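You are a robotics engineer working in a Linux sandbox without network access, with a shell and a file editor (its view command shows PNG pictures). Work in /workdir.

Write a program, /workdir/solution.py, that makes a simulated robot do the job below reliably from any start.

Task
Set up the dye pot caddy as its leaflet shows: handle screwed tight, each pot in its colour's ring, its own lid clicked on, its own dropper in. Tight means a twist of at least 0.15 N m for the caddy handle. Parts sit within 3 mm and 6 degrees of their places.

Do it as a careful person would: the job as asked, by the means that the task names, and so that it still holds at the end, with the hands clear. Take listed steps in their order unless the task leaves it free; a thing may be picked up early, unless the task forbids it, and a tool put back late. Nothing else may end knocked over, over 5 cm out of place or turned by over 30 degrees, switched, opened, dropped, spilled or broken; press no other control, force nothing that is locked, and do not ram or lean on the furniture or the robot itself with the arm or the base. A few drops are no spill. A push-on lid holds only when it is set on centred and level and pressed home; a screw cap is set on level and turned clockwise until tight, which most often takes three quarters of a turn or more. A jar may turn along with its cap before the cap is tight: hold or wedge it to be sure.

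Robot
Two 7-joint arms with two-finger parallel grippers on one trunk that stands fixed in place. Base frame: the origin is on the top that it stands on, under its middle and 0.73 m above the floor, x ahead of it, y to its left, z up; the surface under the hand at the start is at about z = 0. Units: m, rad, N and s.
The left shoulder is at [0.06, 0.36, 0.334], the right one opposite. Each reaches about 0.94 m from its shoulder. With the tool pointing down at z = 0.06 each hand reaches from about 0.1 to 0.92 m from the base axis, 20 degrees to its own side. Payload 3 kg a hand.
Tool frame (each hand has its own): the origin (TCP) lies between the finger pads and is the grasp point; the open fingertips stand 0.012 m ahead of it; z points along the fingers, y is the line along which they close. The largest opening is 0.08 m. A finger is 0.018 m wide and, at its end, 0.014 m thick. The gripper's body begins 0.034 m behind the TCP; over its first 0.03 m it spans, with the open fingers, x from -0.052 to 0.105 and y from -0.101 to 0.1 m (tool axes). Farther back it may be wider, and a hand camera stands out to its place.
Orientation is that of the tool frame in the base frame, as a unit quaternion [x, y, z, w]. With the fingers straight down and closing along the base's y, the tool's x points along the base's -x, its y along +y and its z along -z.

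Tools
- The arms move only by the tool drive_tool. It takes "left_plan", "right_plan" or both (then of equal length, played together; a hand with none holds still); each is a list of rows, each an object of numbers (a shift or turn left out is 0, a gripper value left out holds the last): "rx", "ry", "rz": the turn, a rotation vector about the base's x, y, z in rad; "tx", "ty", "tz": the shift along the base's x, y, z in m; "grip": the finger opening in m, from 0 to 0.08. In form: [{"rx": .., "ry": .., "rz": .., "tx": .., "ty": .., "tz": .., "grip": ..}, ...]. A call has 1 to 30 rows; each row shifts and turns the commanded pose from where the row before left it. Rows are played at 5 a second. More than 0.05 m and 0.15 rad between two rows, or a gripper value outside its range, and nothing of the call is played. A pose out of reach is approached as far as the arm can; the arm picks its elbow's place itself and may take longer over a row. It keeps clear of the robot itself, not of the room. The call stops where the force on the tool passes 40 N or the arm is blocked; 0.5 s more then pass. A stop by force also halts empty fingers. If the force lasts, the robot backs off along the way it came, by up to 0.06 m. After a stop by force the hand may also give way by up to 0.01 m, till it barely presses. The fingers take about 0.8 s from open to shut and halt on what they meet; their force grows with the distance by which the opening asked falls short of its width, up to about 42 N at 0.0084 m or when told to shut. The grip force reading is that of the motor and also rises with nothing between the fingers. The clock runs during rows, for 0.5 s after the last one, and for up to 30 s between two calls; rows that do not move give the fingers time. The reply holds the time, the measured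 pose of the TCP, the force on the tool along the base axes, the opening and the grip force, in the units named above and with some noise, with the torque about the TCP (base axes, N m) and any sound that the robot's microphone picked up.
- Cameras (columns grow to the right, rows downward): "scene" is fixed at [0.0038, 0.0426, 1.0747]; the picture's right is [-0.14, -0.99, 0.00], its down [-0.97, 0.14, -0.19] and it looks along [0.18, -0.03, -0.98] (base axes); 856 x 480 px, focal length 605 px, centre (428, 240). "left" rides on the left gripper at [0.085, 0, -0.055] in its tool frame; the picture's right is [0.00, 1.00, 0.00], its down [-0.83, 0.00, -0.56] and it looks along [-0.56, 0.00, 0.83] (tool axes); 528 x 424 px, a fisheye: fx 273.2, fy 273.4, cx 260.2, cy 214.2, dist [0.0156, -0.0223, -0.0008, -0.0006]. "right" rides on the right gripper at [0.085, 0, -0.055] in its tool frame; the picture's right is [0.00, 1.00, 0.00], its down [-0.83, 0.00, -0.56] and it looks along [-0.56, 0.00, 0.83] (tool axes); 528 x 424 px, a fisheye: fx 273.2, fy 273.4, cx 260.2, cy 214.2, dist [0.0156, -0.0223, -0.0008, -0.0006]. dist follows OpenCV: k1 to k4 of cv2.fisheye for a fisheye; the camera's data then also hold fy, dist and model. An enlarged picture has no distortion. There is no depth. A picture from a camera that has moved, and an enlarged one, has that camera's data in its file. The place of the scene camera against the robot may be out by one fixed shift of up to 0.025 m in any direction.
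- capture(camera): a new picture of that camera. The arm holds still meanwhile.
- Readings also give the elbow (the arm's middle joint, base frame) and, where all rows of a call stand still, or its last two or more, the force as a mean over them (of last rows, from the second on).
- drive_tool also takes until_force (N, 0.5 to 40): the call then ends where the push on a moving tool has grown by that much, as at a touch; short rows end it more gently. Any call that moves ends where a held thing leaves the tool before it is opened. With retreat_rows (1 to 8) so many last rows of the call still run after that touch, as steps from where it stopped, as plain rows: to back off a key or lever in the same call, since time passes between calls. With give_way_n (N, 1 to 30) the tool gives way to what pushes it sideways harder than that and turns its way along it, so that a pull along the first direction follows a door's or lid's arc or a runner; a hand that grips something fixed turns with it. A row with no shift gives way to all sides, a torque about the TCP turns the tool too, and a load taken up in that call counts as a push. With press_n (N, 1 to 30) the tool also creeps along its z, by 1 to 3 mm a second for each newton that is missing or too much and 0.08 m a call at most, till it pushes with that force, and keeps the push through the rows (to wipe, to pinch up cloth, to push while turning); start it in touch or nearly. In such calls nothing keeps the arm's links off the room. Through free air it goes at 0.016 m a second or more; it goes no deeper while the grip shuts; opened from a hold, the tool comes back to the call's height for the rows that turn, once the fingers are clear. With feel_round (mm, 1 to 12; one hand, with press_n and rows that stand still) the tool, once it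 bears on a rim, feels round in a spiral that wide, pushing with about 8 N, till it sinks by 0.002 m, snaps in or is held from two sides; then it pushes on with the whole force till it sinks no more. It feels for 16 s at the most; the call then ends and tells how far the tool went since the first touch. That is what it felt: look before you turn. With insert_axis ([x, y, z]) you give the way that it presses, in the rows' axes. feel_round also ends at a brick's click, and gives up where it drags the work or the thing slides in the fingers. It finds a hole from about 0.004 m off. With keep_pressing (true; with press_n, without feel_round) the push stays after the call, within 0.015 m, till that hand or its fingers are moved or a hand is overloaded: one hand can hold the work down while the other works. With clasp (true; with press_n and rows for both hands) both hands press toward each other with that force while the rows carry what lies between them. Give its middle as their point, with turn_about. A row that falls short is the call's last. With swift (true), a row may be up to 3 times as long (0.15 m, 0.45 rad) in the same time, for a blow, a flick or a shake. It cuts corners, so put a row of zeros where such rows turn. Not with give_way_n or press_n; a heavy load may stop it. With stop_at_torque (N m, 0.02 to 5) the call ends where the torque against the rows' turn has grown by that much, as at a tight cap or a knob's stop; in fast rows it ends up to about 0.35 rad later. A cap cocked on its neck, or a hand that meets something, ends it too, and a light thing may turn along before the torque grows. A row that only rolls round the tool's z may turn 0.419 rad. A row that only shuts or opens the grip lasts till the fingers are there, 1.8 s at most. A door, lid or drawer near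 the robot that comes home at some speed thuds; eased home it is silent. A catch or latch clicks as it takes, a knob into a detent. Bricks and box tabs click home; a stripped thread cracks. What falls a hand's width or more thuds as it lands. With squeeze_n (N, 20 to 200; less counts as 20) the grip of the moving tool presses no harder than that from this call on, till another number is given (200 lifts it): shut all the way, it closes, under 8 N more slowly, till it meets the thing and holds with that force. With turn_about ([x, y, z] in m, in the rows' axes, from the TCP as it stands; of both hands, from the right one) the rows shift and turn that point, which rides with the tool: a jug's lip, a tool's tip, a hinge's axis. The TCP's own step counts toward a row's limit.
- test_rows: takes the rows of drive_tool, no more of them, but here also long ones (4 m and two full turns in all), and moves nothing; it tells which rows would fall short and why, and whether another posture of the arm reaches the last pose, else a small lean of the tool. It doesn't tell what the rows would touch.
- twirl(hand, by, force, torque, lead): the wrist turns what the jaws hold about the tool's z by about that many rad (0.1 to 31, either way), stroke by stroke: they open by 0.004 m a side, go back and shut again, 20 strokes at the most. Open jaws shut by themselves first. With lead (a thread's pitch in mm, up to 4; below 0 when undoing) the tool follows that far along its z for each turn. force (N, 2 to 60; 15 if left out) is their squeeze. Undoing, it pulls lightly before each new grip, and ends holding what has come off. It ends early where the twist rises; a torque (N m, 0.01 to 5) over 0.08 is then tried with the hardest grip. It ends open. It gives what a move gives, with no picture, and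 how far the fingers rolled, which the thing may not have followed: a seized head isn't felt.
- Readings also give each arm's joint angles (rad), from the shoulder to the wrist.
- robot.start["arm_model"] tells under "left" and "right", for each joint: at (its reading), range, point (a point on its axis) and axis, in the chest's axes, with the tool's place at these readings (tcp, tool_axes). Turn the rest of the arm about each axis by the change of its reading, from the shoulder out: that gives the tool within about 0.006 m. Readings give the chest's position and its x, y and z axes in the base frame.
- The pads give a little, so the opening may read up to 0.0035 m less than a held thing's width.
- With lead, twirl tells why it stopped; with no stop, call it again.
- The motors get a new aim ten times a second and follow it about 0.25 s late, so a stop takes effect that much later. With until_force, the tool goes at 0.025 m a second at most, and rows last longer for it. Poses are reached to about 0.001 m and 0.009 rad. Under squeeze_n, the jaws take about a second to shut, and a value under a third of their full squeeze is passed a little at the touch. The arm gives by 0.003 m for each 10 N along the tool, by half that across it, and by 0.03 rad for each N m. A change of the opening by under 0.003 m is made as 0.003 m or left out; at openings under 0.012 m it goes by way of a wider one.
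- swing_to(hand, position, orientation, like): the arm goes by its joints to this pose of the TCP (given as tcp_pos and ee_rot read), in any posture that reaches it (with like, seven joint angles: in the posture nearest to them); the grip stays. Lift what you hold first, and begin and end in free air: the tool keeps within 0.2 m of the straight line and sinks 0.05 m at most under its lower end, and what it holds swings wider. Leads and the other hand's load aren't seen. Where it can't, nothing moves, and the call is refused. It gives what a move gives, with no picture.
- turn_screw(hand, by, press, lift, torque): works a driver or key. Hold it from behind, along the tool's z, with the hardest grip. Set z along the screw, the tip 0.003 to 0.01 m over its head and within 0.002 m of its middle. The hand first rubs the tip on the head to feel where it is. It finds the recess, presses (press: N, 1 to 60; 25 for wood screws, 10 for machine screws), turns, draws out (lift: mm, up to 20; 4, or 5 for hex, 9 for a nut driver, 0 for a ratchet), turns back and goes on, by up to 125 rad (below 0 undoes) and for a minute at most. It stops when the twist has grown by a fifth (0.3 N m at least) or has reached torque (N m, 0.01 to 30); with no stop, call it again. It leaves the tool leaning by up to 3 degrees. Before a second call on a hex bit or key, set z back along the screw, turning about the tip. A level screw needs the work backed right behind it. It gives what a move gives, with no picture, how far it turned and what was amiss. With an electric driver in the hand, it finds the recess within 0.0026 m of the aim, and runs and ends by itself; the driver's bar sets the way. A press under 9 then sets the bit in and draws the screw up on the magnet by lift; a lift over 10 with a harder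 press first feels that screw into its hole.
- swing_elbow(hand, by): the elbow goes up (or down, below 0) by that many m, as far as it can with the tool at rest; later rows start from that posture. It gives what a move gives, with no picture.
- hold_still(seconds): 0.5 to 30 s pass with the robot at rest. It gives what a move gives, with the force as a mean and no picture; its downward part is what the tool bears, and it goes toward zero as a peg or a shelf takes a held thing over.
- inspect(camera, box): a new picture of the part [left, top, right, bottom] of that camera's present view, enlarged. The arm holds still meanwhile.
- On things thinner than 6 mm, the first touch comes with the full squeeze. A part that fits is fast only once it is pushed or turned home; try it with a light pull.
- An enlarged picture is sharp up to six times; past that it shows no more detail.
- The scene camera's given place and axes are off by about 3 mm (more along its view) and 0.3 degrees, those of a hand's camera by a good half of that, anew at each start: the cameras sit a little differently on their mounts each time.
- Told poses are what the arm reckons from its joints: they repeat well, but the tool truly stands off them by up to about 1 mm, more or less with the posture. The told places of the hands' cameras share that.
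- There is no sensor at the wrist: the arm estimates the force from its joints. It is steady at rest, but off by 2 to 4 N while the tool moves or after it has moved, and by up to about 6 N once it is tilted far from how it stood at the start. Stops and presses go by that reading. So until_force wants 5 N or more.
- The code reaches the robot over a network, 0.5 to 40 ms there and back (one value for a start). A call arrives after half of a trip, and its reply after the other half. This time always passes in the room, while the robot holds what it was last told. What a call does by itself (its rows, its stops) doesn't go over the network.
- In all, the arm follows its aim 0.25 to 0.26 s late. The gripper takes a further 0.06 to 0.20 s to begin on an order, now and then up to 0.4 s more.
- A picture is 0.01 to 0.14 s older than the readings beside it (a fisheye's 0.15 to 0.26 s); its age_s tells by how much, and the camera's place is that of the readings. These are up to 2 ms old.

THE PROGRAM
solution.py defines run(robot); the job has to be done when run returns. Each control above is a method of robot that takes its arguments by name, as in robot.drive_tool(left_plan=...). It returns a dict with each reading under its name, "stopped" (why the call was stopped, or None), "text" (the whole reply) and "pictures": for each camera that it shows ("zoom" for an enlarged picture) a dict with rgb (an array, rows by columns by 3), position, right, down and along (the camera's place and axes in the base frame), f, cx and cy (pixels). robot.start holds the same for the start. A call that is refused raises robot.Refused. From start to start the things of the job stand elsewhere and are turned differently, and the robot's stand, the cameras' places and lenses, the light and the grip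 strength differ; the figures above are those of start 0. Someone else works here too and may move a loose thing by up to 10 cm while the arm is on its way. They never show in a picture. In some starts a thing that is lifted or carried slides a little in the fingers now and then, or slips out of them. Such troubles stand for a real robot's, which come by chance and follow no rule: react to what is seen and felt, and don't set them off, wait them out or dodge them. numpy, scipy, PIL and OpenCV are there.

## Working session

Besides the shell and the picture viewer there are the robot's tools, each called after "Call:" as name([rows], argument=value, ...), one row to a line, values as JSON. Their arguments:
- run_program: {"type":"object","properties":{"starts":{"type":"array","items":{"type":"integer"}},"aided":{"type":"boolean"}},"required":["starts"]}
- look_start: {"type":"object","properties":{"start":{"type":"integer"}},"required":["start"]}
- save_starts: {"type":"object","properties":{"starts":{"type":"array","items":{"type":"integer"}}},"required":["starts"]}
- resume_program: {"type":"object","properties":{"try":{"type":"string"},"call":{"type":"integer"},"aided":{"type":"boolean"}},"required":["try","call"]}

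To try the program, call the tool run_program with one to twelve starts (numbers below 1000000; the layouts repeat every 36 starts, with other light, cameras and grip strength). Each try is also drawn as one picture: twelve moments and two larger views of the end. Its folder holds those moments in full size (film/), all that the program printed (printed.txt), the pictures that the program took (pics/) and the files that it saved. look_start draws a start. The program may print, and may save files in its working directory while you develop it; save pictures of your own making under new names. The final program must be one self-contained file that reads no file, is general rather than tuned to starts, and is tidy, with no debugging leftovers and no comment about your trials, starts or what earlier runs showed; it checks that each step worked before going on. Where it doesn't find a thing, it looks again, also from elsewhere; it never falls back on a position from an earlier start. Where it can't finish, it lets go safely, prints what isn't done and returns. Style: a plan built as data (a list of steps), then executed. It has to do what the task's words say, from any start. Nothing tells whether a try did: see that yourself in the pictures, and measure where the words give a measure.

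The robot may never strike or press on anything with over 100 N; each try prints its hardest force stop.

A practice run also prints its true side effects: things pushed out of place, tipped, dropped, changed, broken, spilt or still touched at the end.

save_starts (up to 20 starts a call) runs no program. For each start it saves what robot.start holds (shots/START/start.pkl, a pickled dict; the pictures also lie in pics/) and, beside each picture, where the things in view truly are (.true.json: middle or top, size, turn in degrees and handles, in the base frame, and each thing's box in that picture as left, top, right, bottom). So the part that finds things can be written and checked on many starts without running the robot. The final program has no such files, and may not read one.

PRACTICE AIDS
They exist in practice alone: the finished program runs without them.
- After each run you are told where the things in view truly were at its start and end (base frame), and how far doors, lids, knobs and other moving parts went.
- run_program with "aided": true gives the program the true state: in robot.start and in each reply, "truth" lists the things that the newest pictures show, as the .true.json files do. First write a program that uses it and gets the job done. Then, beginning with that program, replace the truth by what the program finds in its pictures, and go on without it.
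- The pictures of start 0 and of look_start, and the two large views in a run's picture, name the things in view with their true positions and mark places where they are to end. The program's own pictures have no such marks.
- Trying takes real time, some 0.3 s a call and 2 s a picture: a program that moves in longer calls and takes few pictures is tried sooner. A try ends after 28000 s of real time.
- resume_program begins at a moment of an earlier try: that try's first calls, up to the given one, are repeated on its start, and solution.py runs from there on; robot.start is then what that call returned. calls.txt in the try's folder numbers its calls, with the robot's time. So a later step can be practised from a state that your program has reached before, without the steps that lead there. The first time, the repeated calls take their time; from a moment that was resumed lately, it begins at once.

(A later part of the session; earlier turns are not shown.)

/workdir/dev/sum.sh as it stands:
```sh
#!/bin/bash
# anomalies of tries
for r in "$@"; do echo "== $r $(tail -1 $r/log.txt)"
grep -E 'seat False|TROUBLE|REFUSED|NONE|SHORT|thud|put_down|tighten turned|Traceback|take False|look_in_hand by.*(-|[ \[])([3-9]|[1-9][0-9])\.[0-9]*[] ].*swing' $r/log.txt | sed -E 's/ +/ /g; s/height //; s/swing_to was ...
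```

Call:
run_program(starts=[324,325,326,327,328,329,330,331,332,333,334,335])

```text
start 324: the program ran to its end; ended at 653 s after 457 calls; force stops 0; side effects: none; picture: runs/032_start324/film.png
truly, at the start (base frame, m): pot caddy middle [0.341, -0.159, 0.019], turned 172.0 degrees; dye pot middle [0.242, -0.342, 0.029], turned 66.0 degrees; dropper middle [0.354, 0.223, 0.058], turned -108.0 degrees; dye pot middle [0.174, 0.129, 0.029], turned -117.0 degrees; dropper middle [0.382, 0.314, 0.058], turned -108.0 degrees; dye pot middle [0.158, -0.164, 0.029], turned 115.0 degrees; dropper middle [0.339, 0.177, 0.058], turned -108.0 degrees; dye pot middle [0.328, 0.069, 0.029], turned -75.0 degrees; dropper middle [0.368, 0.271, 0.058], turned -108.0 degrees; caddy handle middle [0.387, -0.393, 0.02], turned 63.0 degrees; pot lid middle [0.133, 0.24, 0.011], turned -135.0 degrees; pot lid middle [0.204, 0.041, 0.011], turned -83.0 degrees; pot lid middle [0.236, 0.373, 0.011], turned -150.0 degrees; pot lid middle [0.111, 0.024, 0.011], turned 32.0 degrees; dye pot caddy leaflet middle [0.576, -0.103, 0.133], turned -90.0 degrees; dropper block middle [0.36, 0.246, 0.02], turned -108.0 degrees
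truly, at the end (base frame, m): pot caddy middle [0.341, -0.158, 0.019], turned 173.0 degrees; dye pot middle [0.389, -0.22, 0.037], turned 15.0 degrees; dropper middle [0.39, -0.22, 0.072], turned 147.0 degrees; dye pot middle [0.28, -0.207, 0.037], turned 117.0 degrees; dropper middle [0.28, -0.207, 0.072], turned 5.0 degrees; dye pot middle [0.403, -0.11, 0.037], turned 153.0 degrees; dropper middle [0.403, -0.11, 0.072], turned -10.0 degrees; dye pot middle [0.293, -0.098, 0.037], turned 46.0 degrees; dropper middle [0.293, -0.098, 0.072], turned 12.0 degrees; caddy handle middle [0.341, -0.158, 0.091], turned 17.0 degrees; pot lid middle [0.389, -0.22, 0.068], turned -118.0 degrees; pot lid middle [0.28, -0.207, 0.068], turned 136.0 degrees; pot lid middle [0.403, -0.11, 0.068], turned -127.0 degrees; pot lid middle [0.293, -0.098, 0.068], turned 63.0 degrees
The caddy is set up.

start 325: the program ran to its end; ended at 631 s after 459 calls; force stops 0; side effects: none; picture: runs/032_start325/film.png
truly, at the start (base frame, m): pot caddy middle [0.283, 0.049, 0.019], turned 170.0 degrees; dye pot middle [0.435, -0.142, 0.029], turned 155.0 degrees; dropper middle [0.478, 0.171, 0.058], turned -89.0 degrees; dye pot middle [0.302, 0.287, 0.029], turned -133.0 degrees; dropper middle [0.475, 0.266, 0.058], turned -89.0 degrees; dye pot middle [0.342, -0.177, 0.029], turned -157.0 degrees; dropper middle [0.479, 0.123, 0.058], turned -89.0 degrees; dye pot middle [0.447, -0.012, 0.029], turned -106.0 degrees; dropper middle [0.476, 0.221, 0.058], turned -89.0 degrees; caddy handle middle [0.463, -0.306, 0.02], turned 85.0 degrees; pot lid middle [0.19, 0.243, 0.011], turned -55.0 degrees; pot lid middle [0.266, -0.32, 0.011], turned -76.0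 degrees; pot lid middle [0.469, 0.385, 0.011], turned -103.0 degrees; pot lid middle [0.571, -0.31, 0.011], turned -165.0 degrees; dye pot caddy leaflet middle [0.624, -0.01, 0.133], turned -90.0 degrees; dropper block middle [0.476, 0.195, 0.02], turned -89.0 degrees
truly, at the end (base frame, m): pot caddy middle [0.283, 0.049, 0.019], turned 170.0 degrees; dye pot middle [0.329, -0.014, 0.037], turned 175.0 degrees; dropper middle [0.329, -0.013, 0.072], turned 142.0 degrees; dye pot middle [0.219, 0.004, 0.037], turned 179.0 degrees; dropper middle [0.22, 0.004, 0.072], turned 7.0 degrees; dye pot middle [0.347, 0.095, 0.037], turned -115.0 degrees; dropper middle [0.347, 0.094, 0.072], turned -151.0 degrees; dye pot middle [0.238, 0.113, 0.037], turned -72.0 degrees; dropper middle [0.238, 0.114, 0.072], turned -106.0 degrees; caddy handle middle [0.283, 0.049, 0.091], turned 22.0 degrees; pot lid middle [0.329, -0.014, 0.068], turned -57.0 degrees; pot lid middle [0.219, 0.004, 0.068], turned 34.0 degrees; pot lid middle [0.347, 0.095, 0.068], turned 23.0 degrees; pot lid middle [0.238, 0.113, 0.068], turned 65.0 degrees
The caddy is set up.

start 326: the program ran to its end; ended at 789 s after 538 calls; force stops 0; side effects: none; picture: runs/032_start326/film.png
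truly, at the start (base frame, m): pot caddy middle [0.365, -0.023, 0.019], turned -84.0 degrees; dye pot middle [0.393, -0.31, 0.029], turned 156.0 degrees; dropper middle [0.397, 0.214, 0.058], turned -81.0 degrees; dye pot middle [0.56, 0.288, 0.029], turned -118.0 degrees; dropper middle [0.381, 0.307, 0.058], turned -81.0 degrees; dye pot middle [0.381, -0.184, 0.029], turned -146.0 degrees; dropper middle [0.405, 0.167, 0.058], turned -81.0 degrees; dye pot middle [0.276, 0.16, 0.029], turned 24.0 degrees; dropper middle [0.389, 0.263, 0.058], turned -81.0 degrees; caddy handle middle [0.447, -0.393, 0.02], turned 0.0 degrees; pot lid middle [0.163, 0.147, 0.011], turned -163.0 degrees; pot lid middle [0.19, -0.079, 0.011], turned -132.0 degrees; pot lid middle [0.189, 0.268, 0.011], turned 79.0 degrees; pot lid middle [0.238, -0.32, 0.011], turned 60.0 degrees; dye pot caddy leaflet middle [0.612, -0.074, 0.133], turned -92.0 degrees; dropper block middle [0.392, 0.238, 0.02], turned -81.0 degrees
truly, at the end (base frame, m): pot caddy middle [0.365, -0.024, 0.019], turned -83.0 degrees; dye pot middle [0.413, 0.037, 0.037], turned -105.0 degrees; dropper middle [0.413, 0.037, 0.072], turned -112.0 degrees; dye pot middle [0.427, -0.072, 0.037], turned -172.0 degrees; dropper middle [0.427, -0.073, 0.072], turned -89.0 degrees; dropper middle [0.305, 0.025, 0.072], turned -22.0 degrees; dye pot middle [0.318, -0.085, 0.037], turned -24.0 degrees; dropper middle [0.317, -0.085, 0.072], turned -149.0 degrees; caddy handle middle [0.365, -0.024, 0.091], turned 52.0 degrees; pot lid middle [0.413, 0.037, 0.068], turned -119.0 degrees; pot lid middle [0.427, -0.072, 0.068], turned -155.0 degrees; pot lid middle [0.305, 0.024, 0.068], turned -40.0 degrees; pot lid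 middle [0.318, -0.085, 0.068], turned -161.0 degrees
stand the handle on its stud: the handle is not where it was
set the red pot in its ring: the red pot is not where it was
The caddy is set up.

start 327: the program ran to its end; ended at 828 s after 560 calls; force stops 0; side effects: none; picture: runs/032_start327/film.png
truly, at the start (base frame, m): pot caddy middle [0.193, -0.091, 0.019], turned -17.0 degrees; dye pot middle [0.151, -0.265, 0.029], turned -163.0 degrees; dropper middle [0.412, 0.088, 0.058], turned -73.0 degrees; dye pot middle [0.284, 0.13, 0.029], turned 52.0 degrees; dropper middle [0.382, 0.178, 0.058], turned -73.0 degrees; dye pot middle [0.465, -0.368, 0.029], turned 96.0 degrees; dropper middle [0.426, 0.042, 0.058], turned -73.0 degrees; dye pot middle [0.104, 0.139, 0.029], turned 34.0 degrees; dropper middle [0.396, 0.135, 0.058], turned -73.0 degrees; caddy handle middle [0.348, -0.43, 0.02], turned 3.0 degrees; pot lid middle [0.421, -0.143, 0.011], turned -10.0 degrees; pot lid middle [0.185, -0.352, 0.011], turned -176.0 degrees; pot lid middle [0.387, 0.291, 0.011], turned 120.0 degrees; pot lid middle [0.273, -0.267, 0.011], turned -20.0 degrees; dropper block middle [0.403, 0.111, 0.02], turned -73.0 degrees; dye pot caddy leaflet middle [0.599, -0.071, 0.133], turned -94.0 degrees
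truly, at the end (base frame, m): pot caddy middle [0.193, -0.091, 0.019], turned -16.0 degrees; dye pot middle [0.155, -0.022, 0.037], turned -147.0 degrees; dropper middle [0.155, -0.022, 0.072], turned 174.0 degrees; dye pot middle [0.26, -0.053, 0.037], turned 49.0 degrees; dropper middle [0.26, -0.053, 0.072], turned -179.0 degrees; dye pot middle [0.124, -0.129, 0.037], turned 163.0 degrees; dropper middle [0.125, -0.13, 0.072], turned -59.0 degrees; dye pot middle [0.23, -0.158, 0.037], turned 18.0 degrees; dropper middle [0.23, -0.158, 0.072], turned -134.0 degrees; caddy handle middle [0.193, -0.091, 0.091], turned -52.0 degrees; pot lid middle [0.155, -0.022, 0.068], turned 130.0 degrees; pot lid middle [0.26, -0.053, 0.068], turned 165.0 degrees; pot lid middle [0.124, -0.129, 0.068], turned 100.0 degrees; pot lid middle [0.23, -0.158, 0.068], turned -110.0 degrees
The caddy is set up.

start 328: the program ran to its end; ended at 739 s after 519 calls; force stops 0; side effects: none; picture: runs/032_start328/film.png
truly, at the start (base frame, m): pot caddy middle [0.204, -0.062, 0.019], turned 102.0 degrees; dye pot middle [0.403, -0.151, 0.029], turned 174.0 degrees; dropper middle [0.426, 0.099, 0.058], turned -94.0 degrees; dye pot middle [0.323, 0.295, 0.029], turned 143.0 degrees; dropper middle [0.431, 0.194, 0.058], turned -94.0 degrees; dye pot middle [0.458, -0.447, 0.029], turned -124.0 degrees; dropper middle [0.422, 0.051, 0.058], turned -94.0 degrees; dye pot middle [0.556, 0.178, 0.029], turned -83.0 degrees; dropper middle [0.428, 0.149, 0.058], turned -94.0 degrees; caddy handle middle [0.325, -0.345, 0.02], turned 77.0 degrees; pot lid middle [0.41, -0.071, 0.011], turned -93.0 degrees; pot lid middle [0.433, -0.295, 0.011], turned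 156.0 degrees; pot lid middle [0.216, 0.185, 0.011], turned -54.0 degrees; pot lid middle [0.35, -0.518, 0.011], turned 145.0 degrees; dye pot caddy leaflet middle [0.617, -0.13, 0.133], turned -88.0 degrees; dropper block middle [0.426, 0.123, 0.02], turned -94.0 degrees
truly, at the end (base frame, m): pot caddy middle [0.202, -0.061, 0.019], turned 103.0 degrees; dye pot middle [0.161, -0.127, 0.037], turned 5.0 degrees; dropper middle [0.161, -0.127, 0.072], turned -97.0 degrees; dye pot middle [0.136, -0.02, 0.037], turned -137.0 degrees; dropper middle [0.136, -0.021, 0.072], turned -74.0 degrees; dye pot middle [0.268, -0.103, 0.037], turned -135.0 degrees; dropper middle [0.267, -0.103, 0.072], turned 151.0 degrees; dye pot middle [0.244, 0.005, 0.037], turned -65.0 degrees; dropper middle [0.244, 0.005, 0.072], turned -82.0 degrees; caddy handle middle [0.202, -0.061, 0.091], turned 20.0 degrees; pot lid middle [0.161, -0.127, 0.068], turned 128.0 degrees; pot lid middle [0.136, -0.02, 0.068], turned 131.0 degrees; pot lid middle [0.268, -0.103, 0.068], turned -11.0 degrees; pot lid middle [0.244, 0.005, 0.068], turned 97.0 degrees
set the blue pot in its ring: something has been moved
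The caddy is set up.

start 329: the program ran to its end; ended at 682 s after 491 calls; force stops 0; side effects: none; picture: runs/032_start329/film.png
truly, at the start (base frame, m): pot caddy middle [0.389, 0.015, 0.019], turned -87.0 degrees; dye pot middle [0.199, -0.332, 0.029], turned 125.0 degrees; dropper middle [0.419, 0.259, 0.058], turned -95.0 degrees; dye pot middle [0.206, 0.192, 0.029], turned -121.0 degrees; dropper middle [0.425, 0.353, 0.058], turned -95.0 degrees; dye pot middle [0.488, -0.285, 0.029], turned -71.0 degrees; dropper middle [0.415, 0.211, 0.058], turned -95.0 degrees; dye pot middle [0.314, 0.175, 0.029], turned -40.0 degrees; dropper middle [0.422, 0.308, 0.058], turned -95.0 degrees; caddy handle middle [0.175, -0.198, 0.02], turned -45.0 degrees; pot lid middle [0.326, 0.355, 0.011], turned -151.0 degrees; pot lid middle [0.148, -0.043, 0.011], turned 95.0 degrees; pot lid middle [0.12, 0.247, 0.011], turned 10.0 degrees; pot lid middle [0.333, -0.181, 0.011], turned -61.0 degrees; dye pot caddy leaflet middle [0.608, -0.019, 0.133], turned -90.0 degrees; dropper block middle [0.419, 0.283, 0.02], turned -95.0 degrees
truly, at the end (base frame, m): pot caddy middle [0.388, 0.016, 0.019], turned -86.0 degrees; dye pot middle [0.44, 0.076, 0.037], turned 137.0 degrees; dropper middle [0.441, 0.076, 0.072], turned 172.0 degrees; dye pot middle [0.447, -0.034, 0.037], turned -140.0 degrees; dropper middle [0.446, -0.034, 0.072], turned -38.0 degrees; dye pot middle [0.33, 0.067, 0.037], turned 9.0 degrees; dropper middle [0.33, 0.068, 0.072], turned -52.0 degrees; dye pot middle [0.338, -0.042, 0.037], turned -21.0 degrees; dropper middle [0.338, -0.042, 0.072], turned -120.0 degrees; caddy handle middle [0.388, 0.016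, 0.091], turned 23.0 degrees; pot lid middle [0.44, 0.076, 0.068], turned 27.0 degrees; pot lid middle [0.447, -0.034, 0.068], turned 16.0 degrees; pot lid middle [0.33, 0.067, 0.068], turned -107.0 degrees; pot lid middle [0.338, -0.042, 0.068], turned -125.0 degrees
The caddy is set up.

start 330: the program ran to its end; ended at 589 s after 436 calls; force stops 0; side effects: none; picture: runs/032_start330/film.png
truly, at the start (base frame, m): pot caddy middle [0.396, -0.119, 0.019], turned 171.0 degrees; dye pot middle [0.227, -0.359, 0.029], turned 58.0 degrees; dropper middle [0.473, 0.092, 0.058], turned -81.0 degrees; dye pot middle [0.326, 0.356, 0.029], turned 175.0 degrees; dropper middle [0.456, 0.185, 0.058], turned -81.0 degrees; dye pot middle [0.193, -0.216, 0.029], turned 36.0 degrees; dropper middle [0.48, 0.044, 0.058], turned -81.0 degrees; dye pot middle [0.236, 0.296, 0.029], turned -19.0 degrees; dropper middle [0.464, 0.141, 0.058], turned -81.0 degrees; caddy handle middle [0.44, -0.325, 0.02], turned 79.0 degrees; pot lid middle [0.288, 0.088, 0.011], turned 4.0 degrees; pot lid middle [0.392, -0.497, 0.011], turned 3.0 degrees; pot lid middle [0.1, 0.102, 0.011], turned -54.0 degrees; pot lid middle [0.226, -0.01, 0.011], turned 77.0 degrees; dye pot caddy leaflet middle [0.624, -0.11, 0.133], turned -90.0 degrees; dropper block middle [0.467, 0.115, 0.02], turned -81.0 degrees
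truly, at the end (base frame, m): pot caddy middle [0.396, -0.118, 0.019], turned 171.0 degrees; dye pot middle [0.442, -0.181, 0.037], turned -9.0 degrees; dropper middle [0.443, -0.18, 0.072], turned 143.0 degrees; dye pot middle [0.334, -0.164, 0.037], turned -21.0 degrees; dropper middle [0.334, -0.163, 0.072], turned -14.0 degrees; dye pot middle [0.459, -0.073, 0.037], turned 42.0 degrees; dropper middle [0.458, -0.073, 0.072], turned -157.0 degrees; dye pot middle [0.35, -0.056, 0.037], turned -170.0 degrees; dropper middle [0.351, -0.055, 0.072], turned -29.0 degrees; caddy handle middle [0.396, -0.118, 0.091], turned 3.0 degrees; pot lid middle [0.442, -0.181, 0.068], turned 19.0 degrees; pot lid middle [0.334, -0.164, 0.068], turned 99.0 degrees; pot lid middle [0.459, -0.073, 0.068], turned 19.0 degrees; pot lid middle [0.35, -0.056, 0.068], turned 61.0 degrees
The caddy is set up.

start 331: the program ran to its end; ended at 699 s after 486 calls; force stops 0; side effects: none; picture: runs/032_start331/film.png
truly, at the start (base frame, m): pot caddy middle [0.289, 0.104, 0.019], turned 12.0 degrees; dye pot middle [0.451, -0.253, 0.029], turned 119.0 degrees; dropper middle [0.461, 0.258, 0.058], turned -92.0 degrees; dye pot middle [0.339, 0.405, 0.029], turned 62.0 degrees; dropper middle [0.463, 0.352, 0.058], turned -92.0 degrees; dye pot middle [0.381, -0.09, 0.029], turned 96.0 degrees; dropper middle [0.46, 0.209, 0.058], turned -92.0 degrees; dye pot middle [0.647, 0.271, 0.029], turned 21.0 degrees; dropper middle [0.462, 0.307, 0.058], turned -92.0 degrees; caddy handle middle [0.428, -0.388, 0.02], turned -11.0 degrees; pot lid middle [0.464, 0.09, 0.011], turned -132.0 degrees; pot lid middle [0.239, -0.225, 0.011], turned 66.0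 degrees; pot lid middle [0.327, 0.305, 0.011], turned 89.0 degrees; pot lid middle [0.209, -0.392, 0.011], turned 46.0 degrees; dye pot caddy leaflet middle [0.617, -0.026, 0.133], turned -90.0 degrees; white two-by-three brick middle [0.353, 0.651, 0.012], turned 88.0 degrees
truly, at the end (base frame, m): pot caddy middle [0.288, 0.105, 0.019], turned 13.0 degrees; dye pot middle [0.222, 0.147, 0.037], turned -169.0 degrees; dropper middle [0.222, 0.148, 0.072], turned -79.0 degrees; dye pot middle [0.329, 0.17, 0.037], turned -171.0 degrees; dropper middle [0.329, 0.17, 0.072], turned 27.0 degrees; dye pot middle [0.247, 0.039, 0.037], turned 5.0 degrees; dropper middle [0.248, 0.04, 0.072], turned -146.0 degrees; dye pot middle [0.354, 0.064, 0.037], turned -107.0 degrees; dropper middle [0.354, 0.064, 0.072], turned -55.0 degrees; caddy handle middle [0.288, 0.105, 0.091], turned 27.0 degrees; pot lid middle [0.222, 0.147, 0.068], turned -6.0 degrees; pot lid middle [0.329, 0.17, 0.068], turned 41.0 degrees; pot lid middle [0.247, 0.039, 0.068], turned 58.0 degrees; pot lid middle [0.354, 0.064, 0.068], turned -54.0 degrees
The caddy is set up.

start 332: the program ran to its end; ended at 632 s after 452 calls; force stops 0; side effects: none; picture: runs/032_start332/film.png
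truly, at the start (base frame, m): pot caddy middle [0.35, 0.09, 0.019], turned -90.0 degrees; dye pot middle [0.444, -0.072, 0.029], turned 18.0 degrees; dropper middle [0.435, 0.313, 0.058], turned -93.0 degrees; dye pot middle [0.161, 0.129, 0.029], turned 103.0 degrees; dropper middle [0.438, 0.408, 0.058], turned -93.0 degrees; dye pot middle [0.299, -0.175, 0.029], turned 171.0 degrees; dropper middle [0.433, 0.265, 0.058], turned -93.0 degrees; dye pot middle [0.228, 0.401, 0.029], turned 52.0 degrees; dropper middle [0.437, 0.363, 0.058], turned -93.0 degrees; caddy handle middle [0.462, -0.258, 0.02], turned 84.0 degrees; pot lid middle [0.135, 0.032, 0.011], turned 105.0 degrees; pot lid middle [0.316, -0.088, 0.011], turned 36.0 degrees; pot lid middle [0.342, 0.253, 0.011], turned 6.0 degrees; pot lid middle [0.181, -0.087, 0.011], turned 135.0 degrees; dropper block middle [0.435, 0.337, 0.02], turned -93.0 degrees; dye pot caddy leaflet middle [0.624, 0.092, 0.133], turned -90.0 degrees
truly, at the end (base frame, m): pot caddy middle [0.348, 0.09, 0.019], turned -88.0 degrees; dye pot middle [0.4, 0.148, 0.037], turned 74.0 degrees; dropper middle [0.4, 0.148, 0.072], turned 15.0 degrees; dye pot middle [0.406, 0.038, 0.037], turned 68.0 degrees; dropper middle [0.405, 0.038, 0.072], turned -89.0 degrees; dye pot middle [0.291, 0.144, 0.037], turned -141.0 degrees; dropper middle [0.29, 0.144, 0.072], turned -15.0 degrees; dye pot middle [0.296, 0.034, 0.037], turned -22.0 degrees; dropper middle [0.297, 0.034, 0.072], turned -89.0 degrees; caddy handle middle [0.348, 0.09, 0.091], turned 12.0 degrees; pot lid middle [0.4, 0.148, 0.068], turned 79.0 degrees; pot lid middle [0.406, 0.038, 0.068], turned -7.0 degrees; pot lid middle [0.291, 0.144, 0.068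], turned 114.0 degrees; pot lid middle [0.296, 0.034, 0.068], turned 16.0 degrees
The caddy is set up.

start 333: the program ran to its end; ended at 576 s after 432 calls; force stops 0; side effects: none; picture: runs/032_start333/film.png
truly, at the start (base frame, m): pot caddy middle [0.385, 0.132, 0.019], turned -178.0 degrees; dye pot middle [0.305, -0.05, 0.029], turned -14.0 degrees; dropper middle [0.468, 0.33, 0.058], turned -96.0 degrees; dye pot middle [0.146, 0.157, 0.029], turned -177.0 degrees; dropper middle [0.476, 0.424, 0.058], turned -96.0 degrees; dye pot middle [0.358, -0.198, 0.029], turned -180.0 degrees; dropper middle [0.464, 0.281, 0.058], turned -96.0 degrees; dye pot middle [0.219, 0.265, 0.029], turned -61.0 degrees; dropper middle [0.472, 0.379, 0.058], turned -96.0 degrees; caddy handle middle [0.44, -0.057, 0.02], turned 100.0 degrees; pot lid middle [0.137, 0.057, 0.011], turned 105.0 degrees; pot lid middle [0.078, -0.195, 0.011], turned 96.0 degrees; pot lid middle [0.355, 0.465, 0.011], turned -112.0 degrees; pot lid middle [0.143, -0.085, 0.011], turned -78.0 degrees; dye pot caddy leaflet middle [0.625, 0.171, 0.133], turned -90.0 degrees; dropper block middle [0.469, 0.354, 0.02], turned -96.0 degrees
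truly, at the end (base frame, m): pot caddy middle [0.385, 0.134, 0.019], turned -178.0 degrees; dye pot middle [0.442, 0.081, 0.037], turned -94.0 degrees; dropper middle [0.442, 0.081, 0.072], turned -56.0 degrees; dye pot middle [0.332, 0.077, 0.037], turned 140.0 degrees; dropper middle [0.332, 0.077, 0.072], turned -3.0 degrees; dye pot middle [0.438, 0.19, 0.037], turned -126.0 degrees; dropper middle [0.439, 0.19, 0.072], turned -154.0 degrees; dye pot middle [0.328, 0.187, 0.037], turned 174.0 degrees; dropper middle [0.328, 0.187, 0.072], turned -124.0 degrees; caddy handle middle [0.385, 0.134, 0.091], turned -69.0 degrees; pot lid middle [0.442, 0.081, 0.068], turned 17.0 degrees; pot lid middle [0.332, 0.077, 0.068], turned -149.0 degrees; pot lid middle [0.438, 0.19, 0.068], turned -126.0 degrees; pot lid middle [0.328, 0.187, 0.068], turned 30.0 degrees
The caddy is set up.

start 334: the program ran to its end; ended at 714 s after 506 calls; force stops 0; side effects: none; picture: runs/032_start334/film.png
truly, at the start (base frame, m): pot caddy middle [0.266, 0.155, 0.019], turned -77.0 degrees; dropper middle [0.421, 0.36, 0.058], turned -87.0 degrees; dye pot middle [0.534, 0.446, 0.029], turned 34.0 degrees; dropper middle [0.413, 0.455, 0.058], turned -87.0 degrees; dye pot middle [0.078, -0.185, 0.029], turned -98.0 degrees; dropper middle [0.423, 0.312, 0.058], turned -87.0 degrees; dye pot middle [0.328, 0.355, 0.029], turned -44.0 degrees; dropper middle [0.417, 0.41, 0.058], turned -87.0 degrees; caddy handle middle [0.428, 0.017, 0.02], turned 92.0 degrees; pot lid middle [0.249, 0.498, 0.011], turned -169.0 degrees; pot lid middle [0.501, -0.192, 0.011], turned -17.0 degrees; pot lid middle [0.06, 0.235, 0.011], turned 104.0 degrees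; pot lid middle [0.244, -0.041, 0.011], turned -104.0 degrees; dye pot caddy leaflet middle [0.574, 0.14, 0.133], turned -90.0 degrees; dropper block middle [0.418, 0.384, 0.02], turned -87.0 degrees; white two-by-three brick middle [0.303, 0.801, 0.012], turned 88.0 degrees
truly, at the end (base frame, m): pot caddy middle [0.265, 0.155, 0.019], turned -76.0 degrees; dye pot middle [0.306, 0.221, 0.037], turned -101.0 degrees; dropper middle [0.305, 0.221, 0.072], turned 48.0 degrees; dye pot middle [0.332, 0.114, 0.037], turned 10.0 degrees; dropper middle [0.331, 0.114, 0.072], turned 116.0 degrees; dye pot middle [0.198, 0.195, 0.037], turned 60.0 degrees; dropper middle [0.197, 0.195, 0.072], turned -27.0 degrees; dye pot middle [0.225, 0.088, 0.037], turned 16.0 degrees; dropper middle [0.224, 0.088, 0.072], turned -178.0 degrees; caddy handle middle [0.265, 0.155, 0.091], turned 112.0 degrees; pot lid middle [0.306, 0.221, 0.068], turned 156.0 degrees; pot lid middle [0.332, 0.114, 0.068], turned -123.0 degrees; pot lid middle [0.198, 0.195, 0.068], turned 68.0 degrees; pot lid middle [0.225, 0.088, 0.068], turned 130.0 degrees
The caddy is set up.

start 335: the program ran to its end; ended at 670 s after 471 calls; force stops 0; side effects: none; picture: runs/032_start335/film.png
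truly, at the start (base frame, m): pot caddy middle [0.353, -0.092, 0.019], turned -91.0 degrees; dye pot middle [0.419, -0.31, 0.029], turned -168.0 degrees; dropper middle [0.401, 0.107, 0.058], turned -83.0 degrees; dye pot middle [0.324, 0.353, 0.029], turned 8.0 degrees; dropper middle [0.388, 0.2, 0.058], turned -83.0 degrees; dye pot middle [0.31, -0.29, 0.029], turned 50.0 degrees; dropper middle [0.406, 0.059, 0.058], turned -83.0 degrees; dye pot middle [0.575, 0.125, 0.029], turned 11.0 degrees; dropper middle [0.394, 0.156, 0.058], turned -83.0 degrees; caddy handle middle [0.501, -0.473, 0.02], turned 115.0 degrees; pot lid middle [0.127, 0.153, 0.011], turned 116.0 degrees; pot lid middle [0.208, -0.444, 0.011], turned -5.0 degrees; pot lid middle [0.155, 0.013, 0.011], turned 177.0 degrees; pot lid middle [0.125, -0.107, 0.011], turned 85.0 degrees; dye pot caddy leaflet middle [0.574, -0.137, 0.133], turned -91.0 degrees; dropper block middle [0.396, 0.13, 0.02], turned -83.0 degrees
truly, at the end (base frame, m): pot caddy middle [0.353, -0.092, 0.019], turned -90.0 degrees; dye pot middle [0.408, -0.036, 0.037], turned -110.0 degrees; dropper middle [0.409, -0.035, 0.072], turned -8.0 degrees; dye pot middle [0.408, -0.146, 0.037], turned 151.0 degrees; dropper middle [0.408, -0.146, 0.072], turned 149.0 degrees; dye pot middle [0.299, -0.036, 0.037], turned 109.0 degrees; dropper middle [0.299, -0.037, 0.072], turned -143.0 degrees; dye pot middle [0.299, -0.146, 0.037], turned 161.0 degrees; dropper middle [0.299, -0.146, 0.072], turned -53.0 degrees; caddy handle middle [0.353, -0.092, 0.091], turned -171.0 degrees; pot lid middle [0.408, -0.036, 0.068], turned -156.0 degrees; pot lid middle [0.408, -0.146, 0.068], turned 18.0 degrees; pot lid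 middle [0.299, -0.036, 0.068], turned -41.0 degrees; pot lid middle [0.299, -0.146, 0.068], turned -58.0 degrees
The caddy is set up.
```

```bash
cd /workdir; cp -r dev/parts dev/parts_032; W=110 dev/sum.sh runs/032*
```

```text
== runs/032_start324  457  653.4 END cpu 87
42 put_down [ 0.38 -0.3836 0. ] lean 0|121 tighten turned 17.8 |227 test_rows r SHORT5 meet the robot's body; short by 0.009 m and 0.0 rad|229 test_rows r SHORT row 3, 4, 5 (row 3: the arm would meet the robot's body; short by 0.021 m and 0.0 rad|232 test_rows r SHORT row 3, 4, 5 (row 3: the arm would meet the robot's body; short by 0.021 m and 0.0 rad|235 test_rows r SHORT row 3, 4, 5 (row 3: the arm would meet the robot's body; short by 0.021 m and 0.0 rad|235 take_stance NONE of 58 |235 take False |237 test_rows r SHORT row 3, 4, 5 (row 3: the arm would meet the robot's body; short by 0.021 m and 0.0 rad|239 test_rows r SHORT5 meet the robot's body; short by 0.007 m and 0.0 rad|241 test_rows r SHORT5 meet the robot's body; short by 0.007 m and 0.0 rad|
== runs/032_start325  459  630.8 END cpu 79
44 put_down [ 0.42 -0.2905 0. ] lean 0|133 tighten turned 18.6 |179 seat False 12.1 mm, off [ 0.5 -0.2] |
== runs/032_start326  538  789.3 END cpu 129
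40 look_at TROUBLE the handle is not where it was score 0.32|86 put_down [ 0.5 -0.4109 0. ] lean 0|86 take_stance NONE of 0 |171 tighten turned 18.2 |180 look_at TROUBLE the red pot is not where it was score 0.24|218 travel TROUBLE the arm does not take the posture asked for|310 look_in_hand by [ 0.3 -0.1 4.3] swing -0.4 lean 0.3 score 0.65 0.88 0.88 0.64 0.63 0.52 0.49 0.60|
== runs/032_start327  560  828.1 END cpu 108
43 put_down [ 0.32 -0.404 0. ] lean 0|129 tighten turned 18.3 |132 test_rows l SHORT5 meet the robot's body; short by 0.008 m and 0.0 rad|134 test_rows l SHORT5 meet the robot's body; short by 0.007 m and 0.0 rad|136 test_rows l SHORT5 meet the robot's body; short by 0.009 m and 0.0 rad|138 test_rows l SHORT5 meet the robot's body; short by 0.007 m and 0.0 rad|138 take_stance NONE of 15 |138 take False |145 test_rows r SHORT5 meet the robot's body; short by 0.005 m and 0.0 rad|151 test_rows l SHORT5 meet the robot's body; short by 0.008 m and 0.0 rad|154 test_rows l SHORT5 meet the robot's body; short by 0.007 m and 0.0 rad|156 test_rows l SHORT5 meet the robot's body; short by 0.007 m and 0.0 rad|156 take_stance NONE of 11 |156 take False |162 test_rows r SHORT5 meet the robot's body; short by 0.005 m and 0.0 rad|164 test_rows r SHORT5 meet the robot's body; short by 0.007 m and 0.0 rad|167 test_rows r SHORT5 meet the robot's body; short by 0.005 m and 0.0 rad|174 test_rows l SHORT5 meet the robot's body; short by 0.007 m and 0.0 rad|174 take_stance NONE of 7 |174 take False |177 test_rows l SHORT5 meet the robot's body; short by 0.008 m and 0.0 rad|183 test_rows r SHORT5 meet the robot's body; short by 0.006 m and 0.0 rad|185 test_rows r SHORT5 meet the robot's body; short by 0.01 m and 0.0 rad|185 take_stance NONE of 3 |185 take False |190 test_rows l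 SHORT row 4, 5 (row 4: the arm would meet the robot's body; short by 0.013 m and 0.0 rad|192 test_rows l SHORT row 4, 5 (row 4: the arm would meet the robot's body; short by 0.015 m and 0.0 rad|194 test_rows l SHORT row 4, 5 (row 4: the arm would meet the robot's body; short by 0.015 m and 0.0 rad|210 put_down [ 0.32 -0.404 0. ] lean 0|361 test_rows l SHORT5 meet the robot's body; short by 0.006 m and 0.0 rad|363 test_rows l SHORT row 3, 4, 5 (row 3: the arm would meet the robot's body; short by 0.013 m and 0.0 rad|374 put_down [ 0.38 -0.164 0. ] lean 0|
== runs/032_start328  518  739.1 END cpu 102
43 put_down [ 0.3 -0.2528 0. ] lean 0|43 REFUSED it found no way there|124 tighten turned 18.6 |199 seat False 11.0 mm, off [ 0.8 -0.1] |219 check_surroundings TROUBLE something has been moved|270 seat False 12.9 mm, off [ 0.6 -0.1] |393 travel TROUBLE the arm does not take the posture asked for|397 travel TROUBLE the arm does not take the posture asked for|401 travel TROUBLE the arm does not take the posture asked for|405 travel TROUBLE the arm does not take the posture asked for|405 take_stance NONE of 342 |405 take False |409 travel TROUBLE the arm does not take the posture asked for|413 travel TROUBLE the arm does not take the posture asked for|
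== runs/032_start329  488  682.1 END cpu 89
43 put_down [ 0.34 -0.3193 0. ] lean 0|43 REFUSED it found no way there|44 REFUSED it found no way there|127 tighten turned 18.5 |206 seat False 13.9 mm, off [0.2 0.6] |298 test_rows r SHORT5 meet the robot's body; short by 0.005 m and 0.0 rad|300 test_rows r SHORT row 3, 4, 5 (row 3: the arm would meet the robot's body; short by 0.016 m and 0.0 rad|302 test_rows r SHORT row 3, 4, 5 (row 3: the arm would meet the robot's body; short by 0.013 m and 0.0 rad|313 put_down [ 0.38 -0.3193 0. ] lean 0|314 REFUSED it found no way there|353 travel TROUBLE the arm does not take the posture asked for|357 travel TROUBLE the arm does not take the posture asked for|
== runs/032_start330  435  588.6 END cpu 77
41 put_down [ 0.38 -0.33 0. ] lean 0|41 REFUSED it found no way there|125 tighten turned 17.3 |
== runs/032_start331  486  698.6 END cpu 94
41 put_down [ 0.34 -0.3453 0. ] lean 0|124 tighten turned 17.7 |195 seat False 12.2 mm, off [0.4 0. ] |326 travel TROUBLE there is no clear way for the arm|326 take_stance NONE of 1 |326 take False |341 put_down [ 0.38 -0.1053 0. ] lean 0|
== runs/032_start332  452  632.4 END cpu 86
41 put_down [ 0.44 -0.2088 0. ] lean 0|131 tighten turned 17.9 |264 travel TROUBLE the arm does not take the posture asked for|382 look_in_hand by [-0.5 -0.3 20.5] swing 0.3 lean 0.3 score 0.59 0.56 0.59 0.62 0.59 0.75 0.88 0.35|
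== runs/032_start333  432  576.4 END cpu 76
41 put_down [0.34 0.3315 0. ] lean 0|128 tighten turned 17.5 |
== runs/032_start334  504  714.0 END cpu 97
44 put_down [ 0.293 -0.181 0.022] lean 92|66 put_down [ 0.36 -0.181 0. ] lean 0|145 tighten turned 17.7 |311 test_rows r SHORT row 3, 4, 5 (row 3: the arm would meet the robot's body; short by 0.015 m and 0.0 rad|314 test_rows r SHORT row 3, 4, 5 (row 3: the arm would meet the robot's body; short by 0.004 m and 0.0 rad|326 put_down [ 0.36 -0.121 0. ] lean 0|329 REFUSED it found no way there|330 REFUSED it found no way there|
== runs/032_start335  471  670.1 END cpu 85
43 look_in_hand by [ 0. 0.4 -3.4] swing 0.3 lean 92.0 score 0.67 0.57 0.12 0.11 0.11 0.16 0.10 0.77|43 put_down [ 0.36 -0.4359 0. ] lean 0|43 take_stance NONE of 0 |125 tighten turned 18.8 |270 travel TROUBLE the arm does not take the posture asked for|281 put_down [ 0.34 -0.3159 0. ] lean 0|
```

View /workdir/runs/032_start326/film.png

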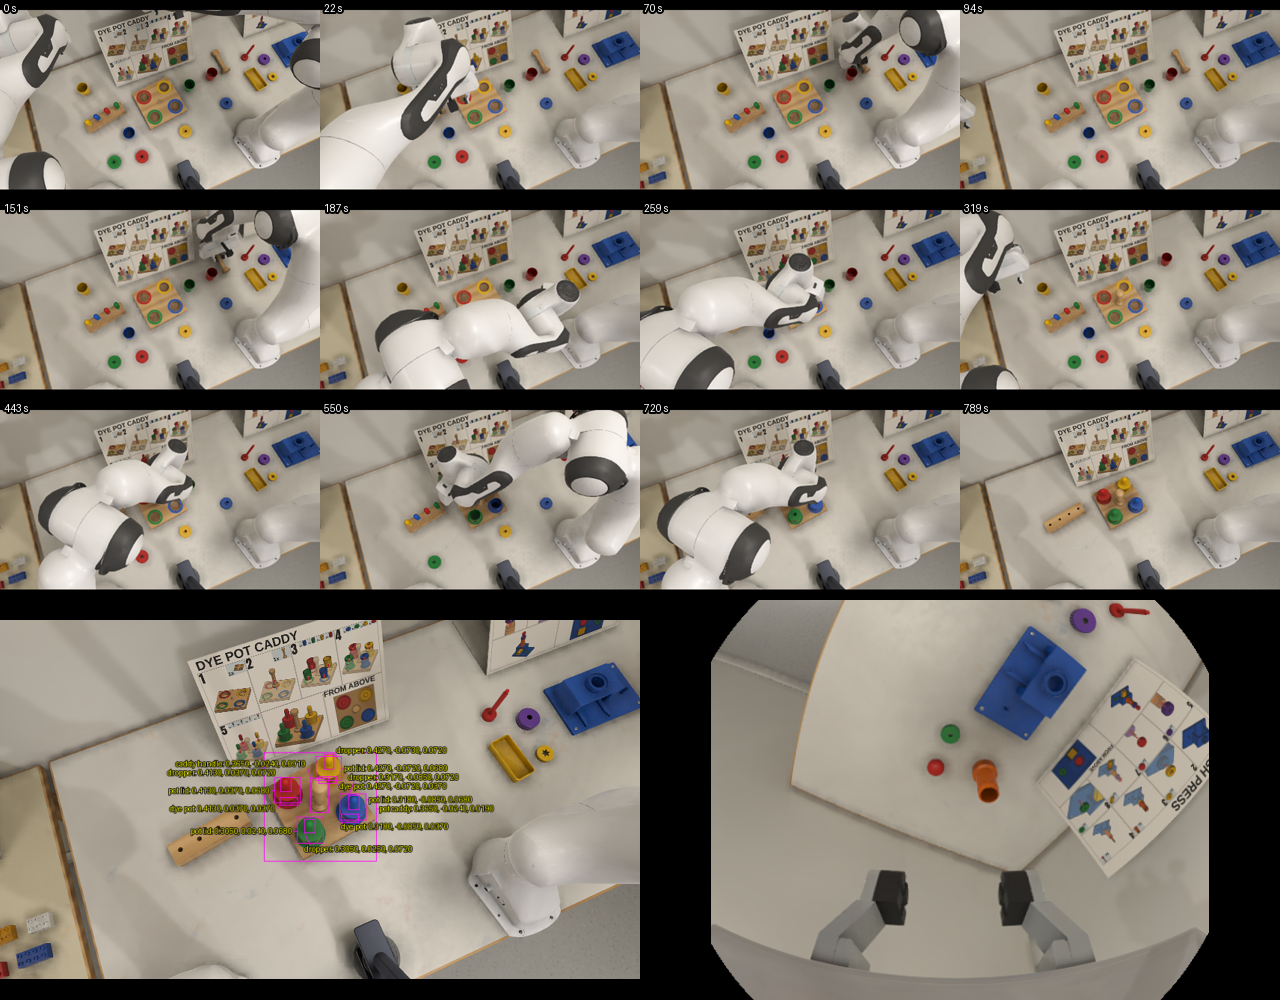

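```bash
cd /workdir; awk '$1>=386 && $1<=420' runs/032_start328/log.txt | cut -c1-200 | sed -E 's/ +/ /g'; for r in runs/032*; do echo $r $(grep -E 'swing [lr] dq' $r/log.txt | awk '$6>0.06 {printf "%s:%s ", $1,$6}'); done
```

```text
 386 564.6 inspect r {'box': [180, 37, 334, 192]} 
 386 564.6 check_home score 0.95 0.45
 386 564.6 fit_part done 
 386 564.6 fit_part ========== red dropper
 386 564.6 take red dropper 342 options
 387 571.3 swing r dq 0.05 -> p [ 0.5708 -0.4356 0.4601] F [0. 1. 1.] gap 0.0397 
 388 573.2 swing r dq 0.03 -> p [ 0.2062 -0.8699 0.4969] F [0. 2. 0.] gap 0.0397 
 389 575.6 swing l dq 0.03 -> p [0.5978 0.4111 0.4109] F [ 0. -1. 0.] gap 0.0401 
 390 577.4 swing l dq 0.21 -> p [0.4256 0.1022 0.1709] F [ 1. -0. 1.] gap 0.0401 
 391 578.5 swing l dq 0.21 -> p [0.426 0.1024 0.1711] F [ 1. -0. 1.] gap 0.0401 
 392 579.6 swing l dq 0.21 -> p [0.426 0.1024 0.1711] F [ 1. -0. 1.] gap 0.0401 
 393 580.7 swing l dq 0.21 -> p [0.426 0.1024 0.1711] F [ 1. -0. 1.] gap 0.0401 
 393 580.7 travel TROUBLE the arm does not take the posture asked for
 394 582.1 swing l dq 0.24 -> p [0.4259 0.1022 0.1706] F [-0. 0. 0.] gap 0.0401 
 395 584.0 swing l dq 0.24 -> p [0.4259 0.1022 0.1706] F [-0. 0. 0.] gap 0.0401 
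 396 585.1 swing l dq 0.24 -> p [0.4259 0.1022 0.1706] F [-0. 0. 0.] gap 0.0401 
 397 586.2 swing l dq 0.24 -> p [0.4259 0.1022 0.1706] F [-0. 0. 0.] gap 0.0401 
 397 586.2 travel TROUBLE the arm does not take the posture asked for
 398 587.3 swing l dq 0.27 -> p [0.4263 0.1015 0.1704] F [-0. -0. 2.] gap 0.0401 
 399 588.4 swing l dq 0.27 -> p [0.4262 0.1015 0.1703] F [-0. -1. 2.] gap 0.0401 
 400 589.5 swing l dq 0.27 -> p [0.4262 0.1015 0.1703] F [-0. -1. 2.] gap 0.0401 
 401 590.6 swing l dq 0.27 -> p [0.4262 0.1015 0.1704] F [ 0. -0. 2.] gap 0.0401 
 401 590.6 travel TROUBLE the arm does not take the posture asked for
 402 592.5 swing l dq 0.71 -> p [0.4263 0.1017 0.1702] F [ 0. -1. 1.] gap 0.0401 
 403 594.4 swing l dq 0.71 -> p [0.4263 0.1016 0.1702] F [ 0. -0. 1.] gap 0.0401 
 404 596.3 swing l dq 0.71 -> p [0.4263 0.1017 0.1702] F [ 0. -0. 1.] gap 0.0401 
 405 598.2 swing l dq 0.71 -> p [0.4263 0.1016 0.1702] F [ 0. -0. 1.] gap 0.0401 
 405 598.2 travel TROUBLE the arm does not take the posture asked for
 405 598.2 take_stance NONE of 342 
 405 598.2 take False 
 405 598.2 take red dropper 196 options
 406 602.4 swing l dq 0.75 -> p [0.4263 0.1017 0.1704] F [-0. 0. 1.] gap 0.0401 
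 407 604.2 swing l dq 0.75 -> p [0.4263 0.1017 0.1703] F [-0. 0. 1.] gap 0.0401 
 408 606.2 swing l dq 0.75 -> p [0.4263 0.1017 0.1703] F [-0. 0. 0.] gap 0.0401 
 409 608.1 swing l dq 0.75 -> p [0.4263 0.1017 0.1703] F [-0. 0. 1.] gap 0.0401 
 409 608.1 travel TROUBLE the arm does not take the posture asked for
 410 609.3 swing l dq 0.33 -> p [0.4262 0.1017 0.1702] F [-0. 0. 0.] gap 0.0401 
 411 610.5 swing l dq 0.33 -> p [0.4262 0.1017 0.1702] F [-0. -0. 1.] gap 0.0401 
 412 611.7 swing l dq 0.33 -> p [0.4262 0.1017 0.1702] F [-1. 0. 1.] gap 0.0401 
 413 612.9 swing l dq 0.33 -> p [0.4262 0.1017 0.1702] F [-1. 0. 1.] gap 0.0401 
 413 612.9 travel TROUBLE the arm does not take the posture asked for
 414 614.9 swing l dq 0.14 -> p [0.426 0.1011 0.17 ] F [ 1. -1. 1.] gap 0.0401 
 415 614.9 test_rows l 
 415 614.9 take_stance left yaw -75 tilt 10 roll 0 cost 0.75 q [ 0.59 0.04 0.05 2.46 -0.16 0.78 -0.55] 
 417 615.9 capture l 
 418 615.9 inspect l {'box': [200, 162, 320, 282]} 
 418 615.9 look_at red dropper moved 2.8 score 0.94
 419 617.5 drive l [ 0.0005 -0.0024 -0.0356 -0.0041 0.0009 0.0015] -> p [0.4266 0.0996 0.1348] F [ 1. -0. 3.] gap 0.0401 
 420 620.8 drive l [-0.0002 -0.0007 -0.0445 0.0035 -0.0024 0.001 ] {'until_force': 9} -> p [0.4264 0.098 0.0896] F [-0. -1. 2.] gap 0.0401 
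runs/032_start324 10:0.07 34:0.13 150:0.09 199:0.10 273:0.10 329:0.08
runs/032_start325 5:0.07 13:0.07 24:0.07 73:0.10 135:0.07 147:0.07 205:0.07 274:0.11 297:0.07 311:0.07 326:0.08 340:0.13 341:0.11
runs/032_start326 46:0.07 63:0.07 202:0.08 215:0.21 216:0.21 217:0.21 218:0.21 220:0.09 260:0.07 355:0.08 421:0.08 510:0.07 521:0.08 537:0.07
runs/032_start327 26:0.07 44:0.07 53:0.07 149:0.08 150:0.09 161:0.07 181:0.11 198:0.07 199:0.13 221:0.13 236:0.08 251:0.08 287:0.07 288:0.07 299:0.07 300:0.07 519:0.18 520:0.09 534:0.11 535:0.11
runs/032_start328 55:0.09 138:0.09 296:0.09 297:0.10 362:0.08 390:0.21 391:0.21 392:0.21 393:0.21 394:0.24 395:0.24 396:0.24 397:0.24 398:0.27 399:0.27 400:0.27 401:0.27 402:0.71 403:0.71 404:0.71 405:0.71 406:0.75 407:0.75 408:0.75 409:0.75 410:0.33 411:0.33 412:0.33 413:0.33 414:0.14 441:0.07 467:0.13 480:0.07
runs/032_start329 34:0.07 44:0.09 45:0.09 46:0.07 71:0.09 142:0.11 153:0.08 195:0.10 208:0.07 270:0.15 315:0.08 338:0.14 350:0.20 351:0.20 352:0.20 353:0.20 354:0.32 355:0.32 356:0.32 357:0.32
runs/032_start330 218:0.10 231:0.08 314:0.10 340:0.08 408:0.07 419:0.09
runs/032_start331 12:0.08 56:0.10 300:0.08 327:0.09
runs/032_start332 4:0.07 12:0.07 26:0.08 52:0.14 64:0.15 192:0.24 261:0.27 262:0.27 263:0.27 264:0.27 265:0.10 289:0.07 317:0.07 341:0.11 384:0.09 399:0.08 436:0.11 437:0.07
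runs/032_start333 9:0.08 26:0.09 241:0.09 257:0.13 304:0.08 342:0.12 355:0.09
runs/032_start334 26:0.08 45:0.09 67:0.07 214:0.15 215:0.13 329:0.13 352:0.31 366:0.17 391:0.11 473:0.12
runs/032_start335 26:0.10 45:0.07 127:0.07 139:0.20 140:0.14 166:0.10 181:0.07 196:0.12 221:0.09 267:0.25 268:0.25 269:0.25 270:0.25 294:0.08 331:0.07 383:0.08
```

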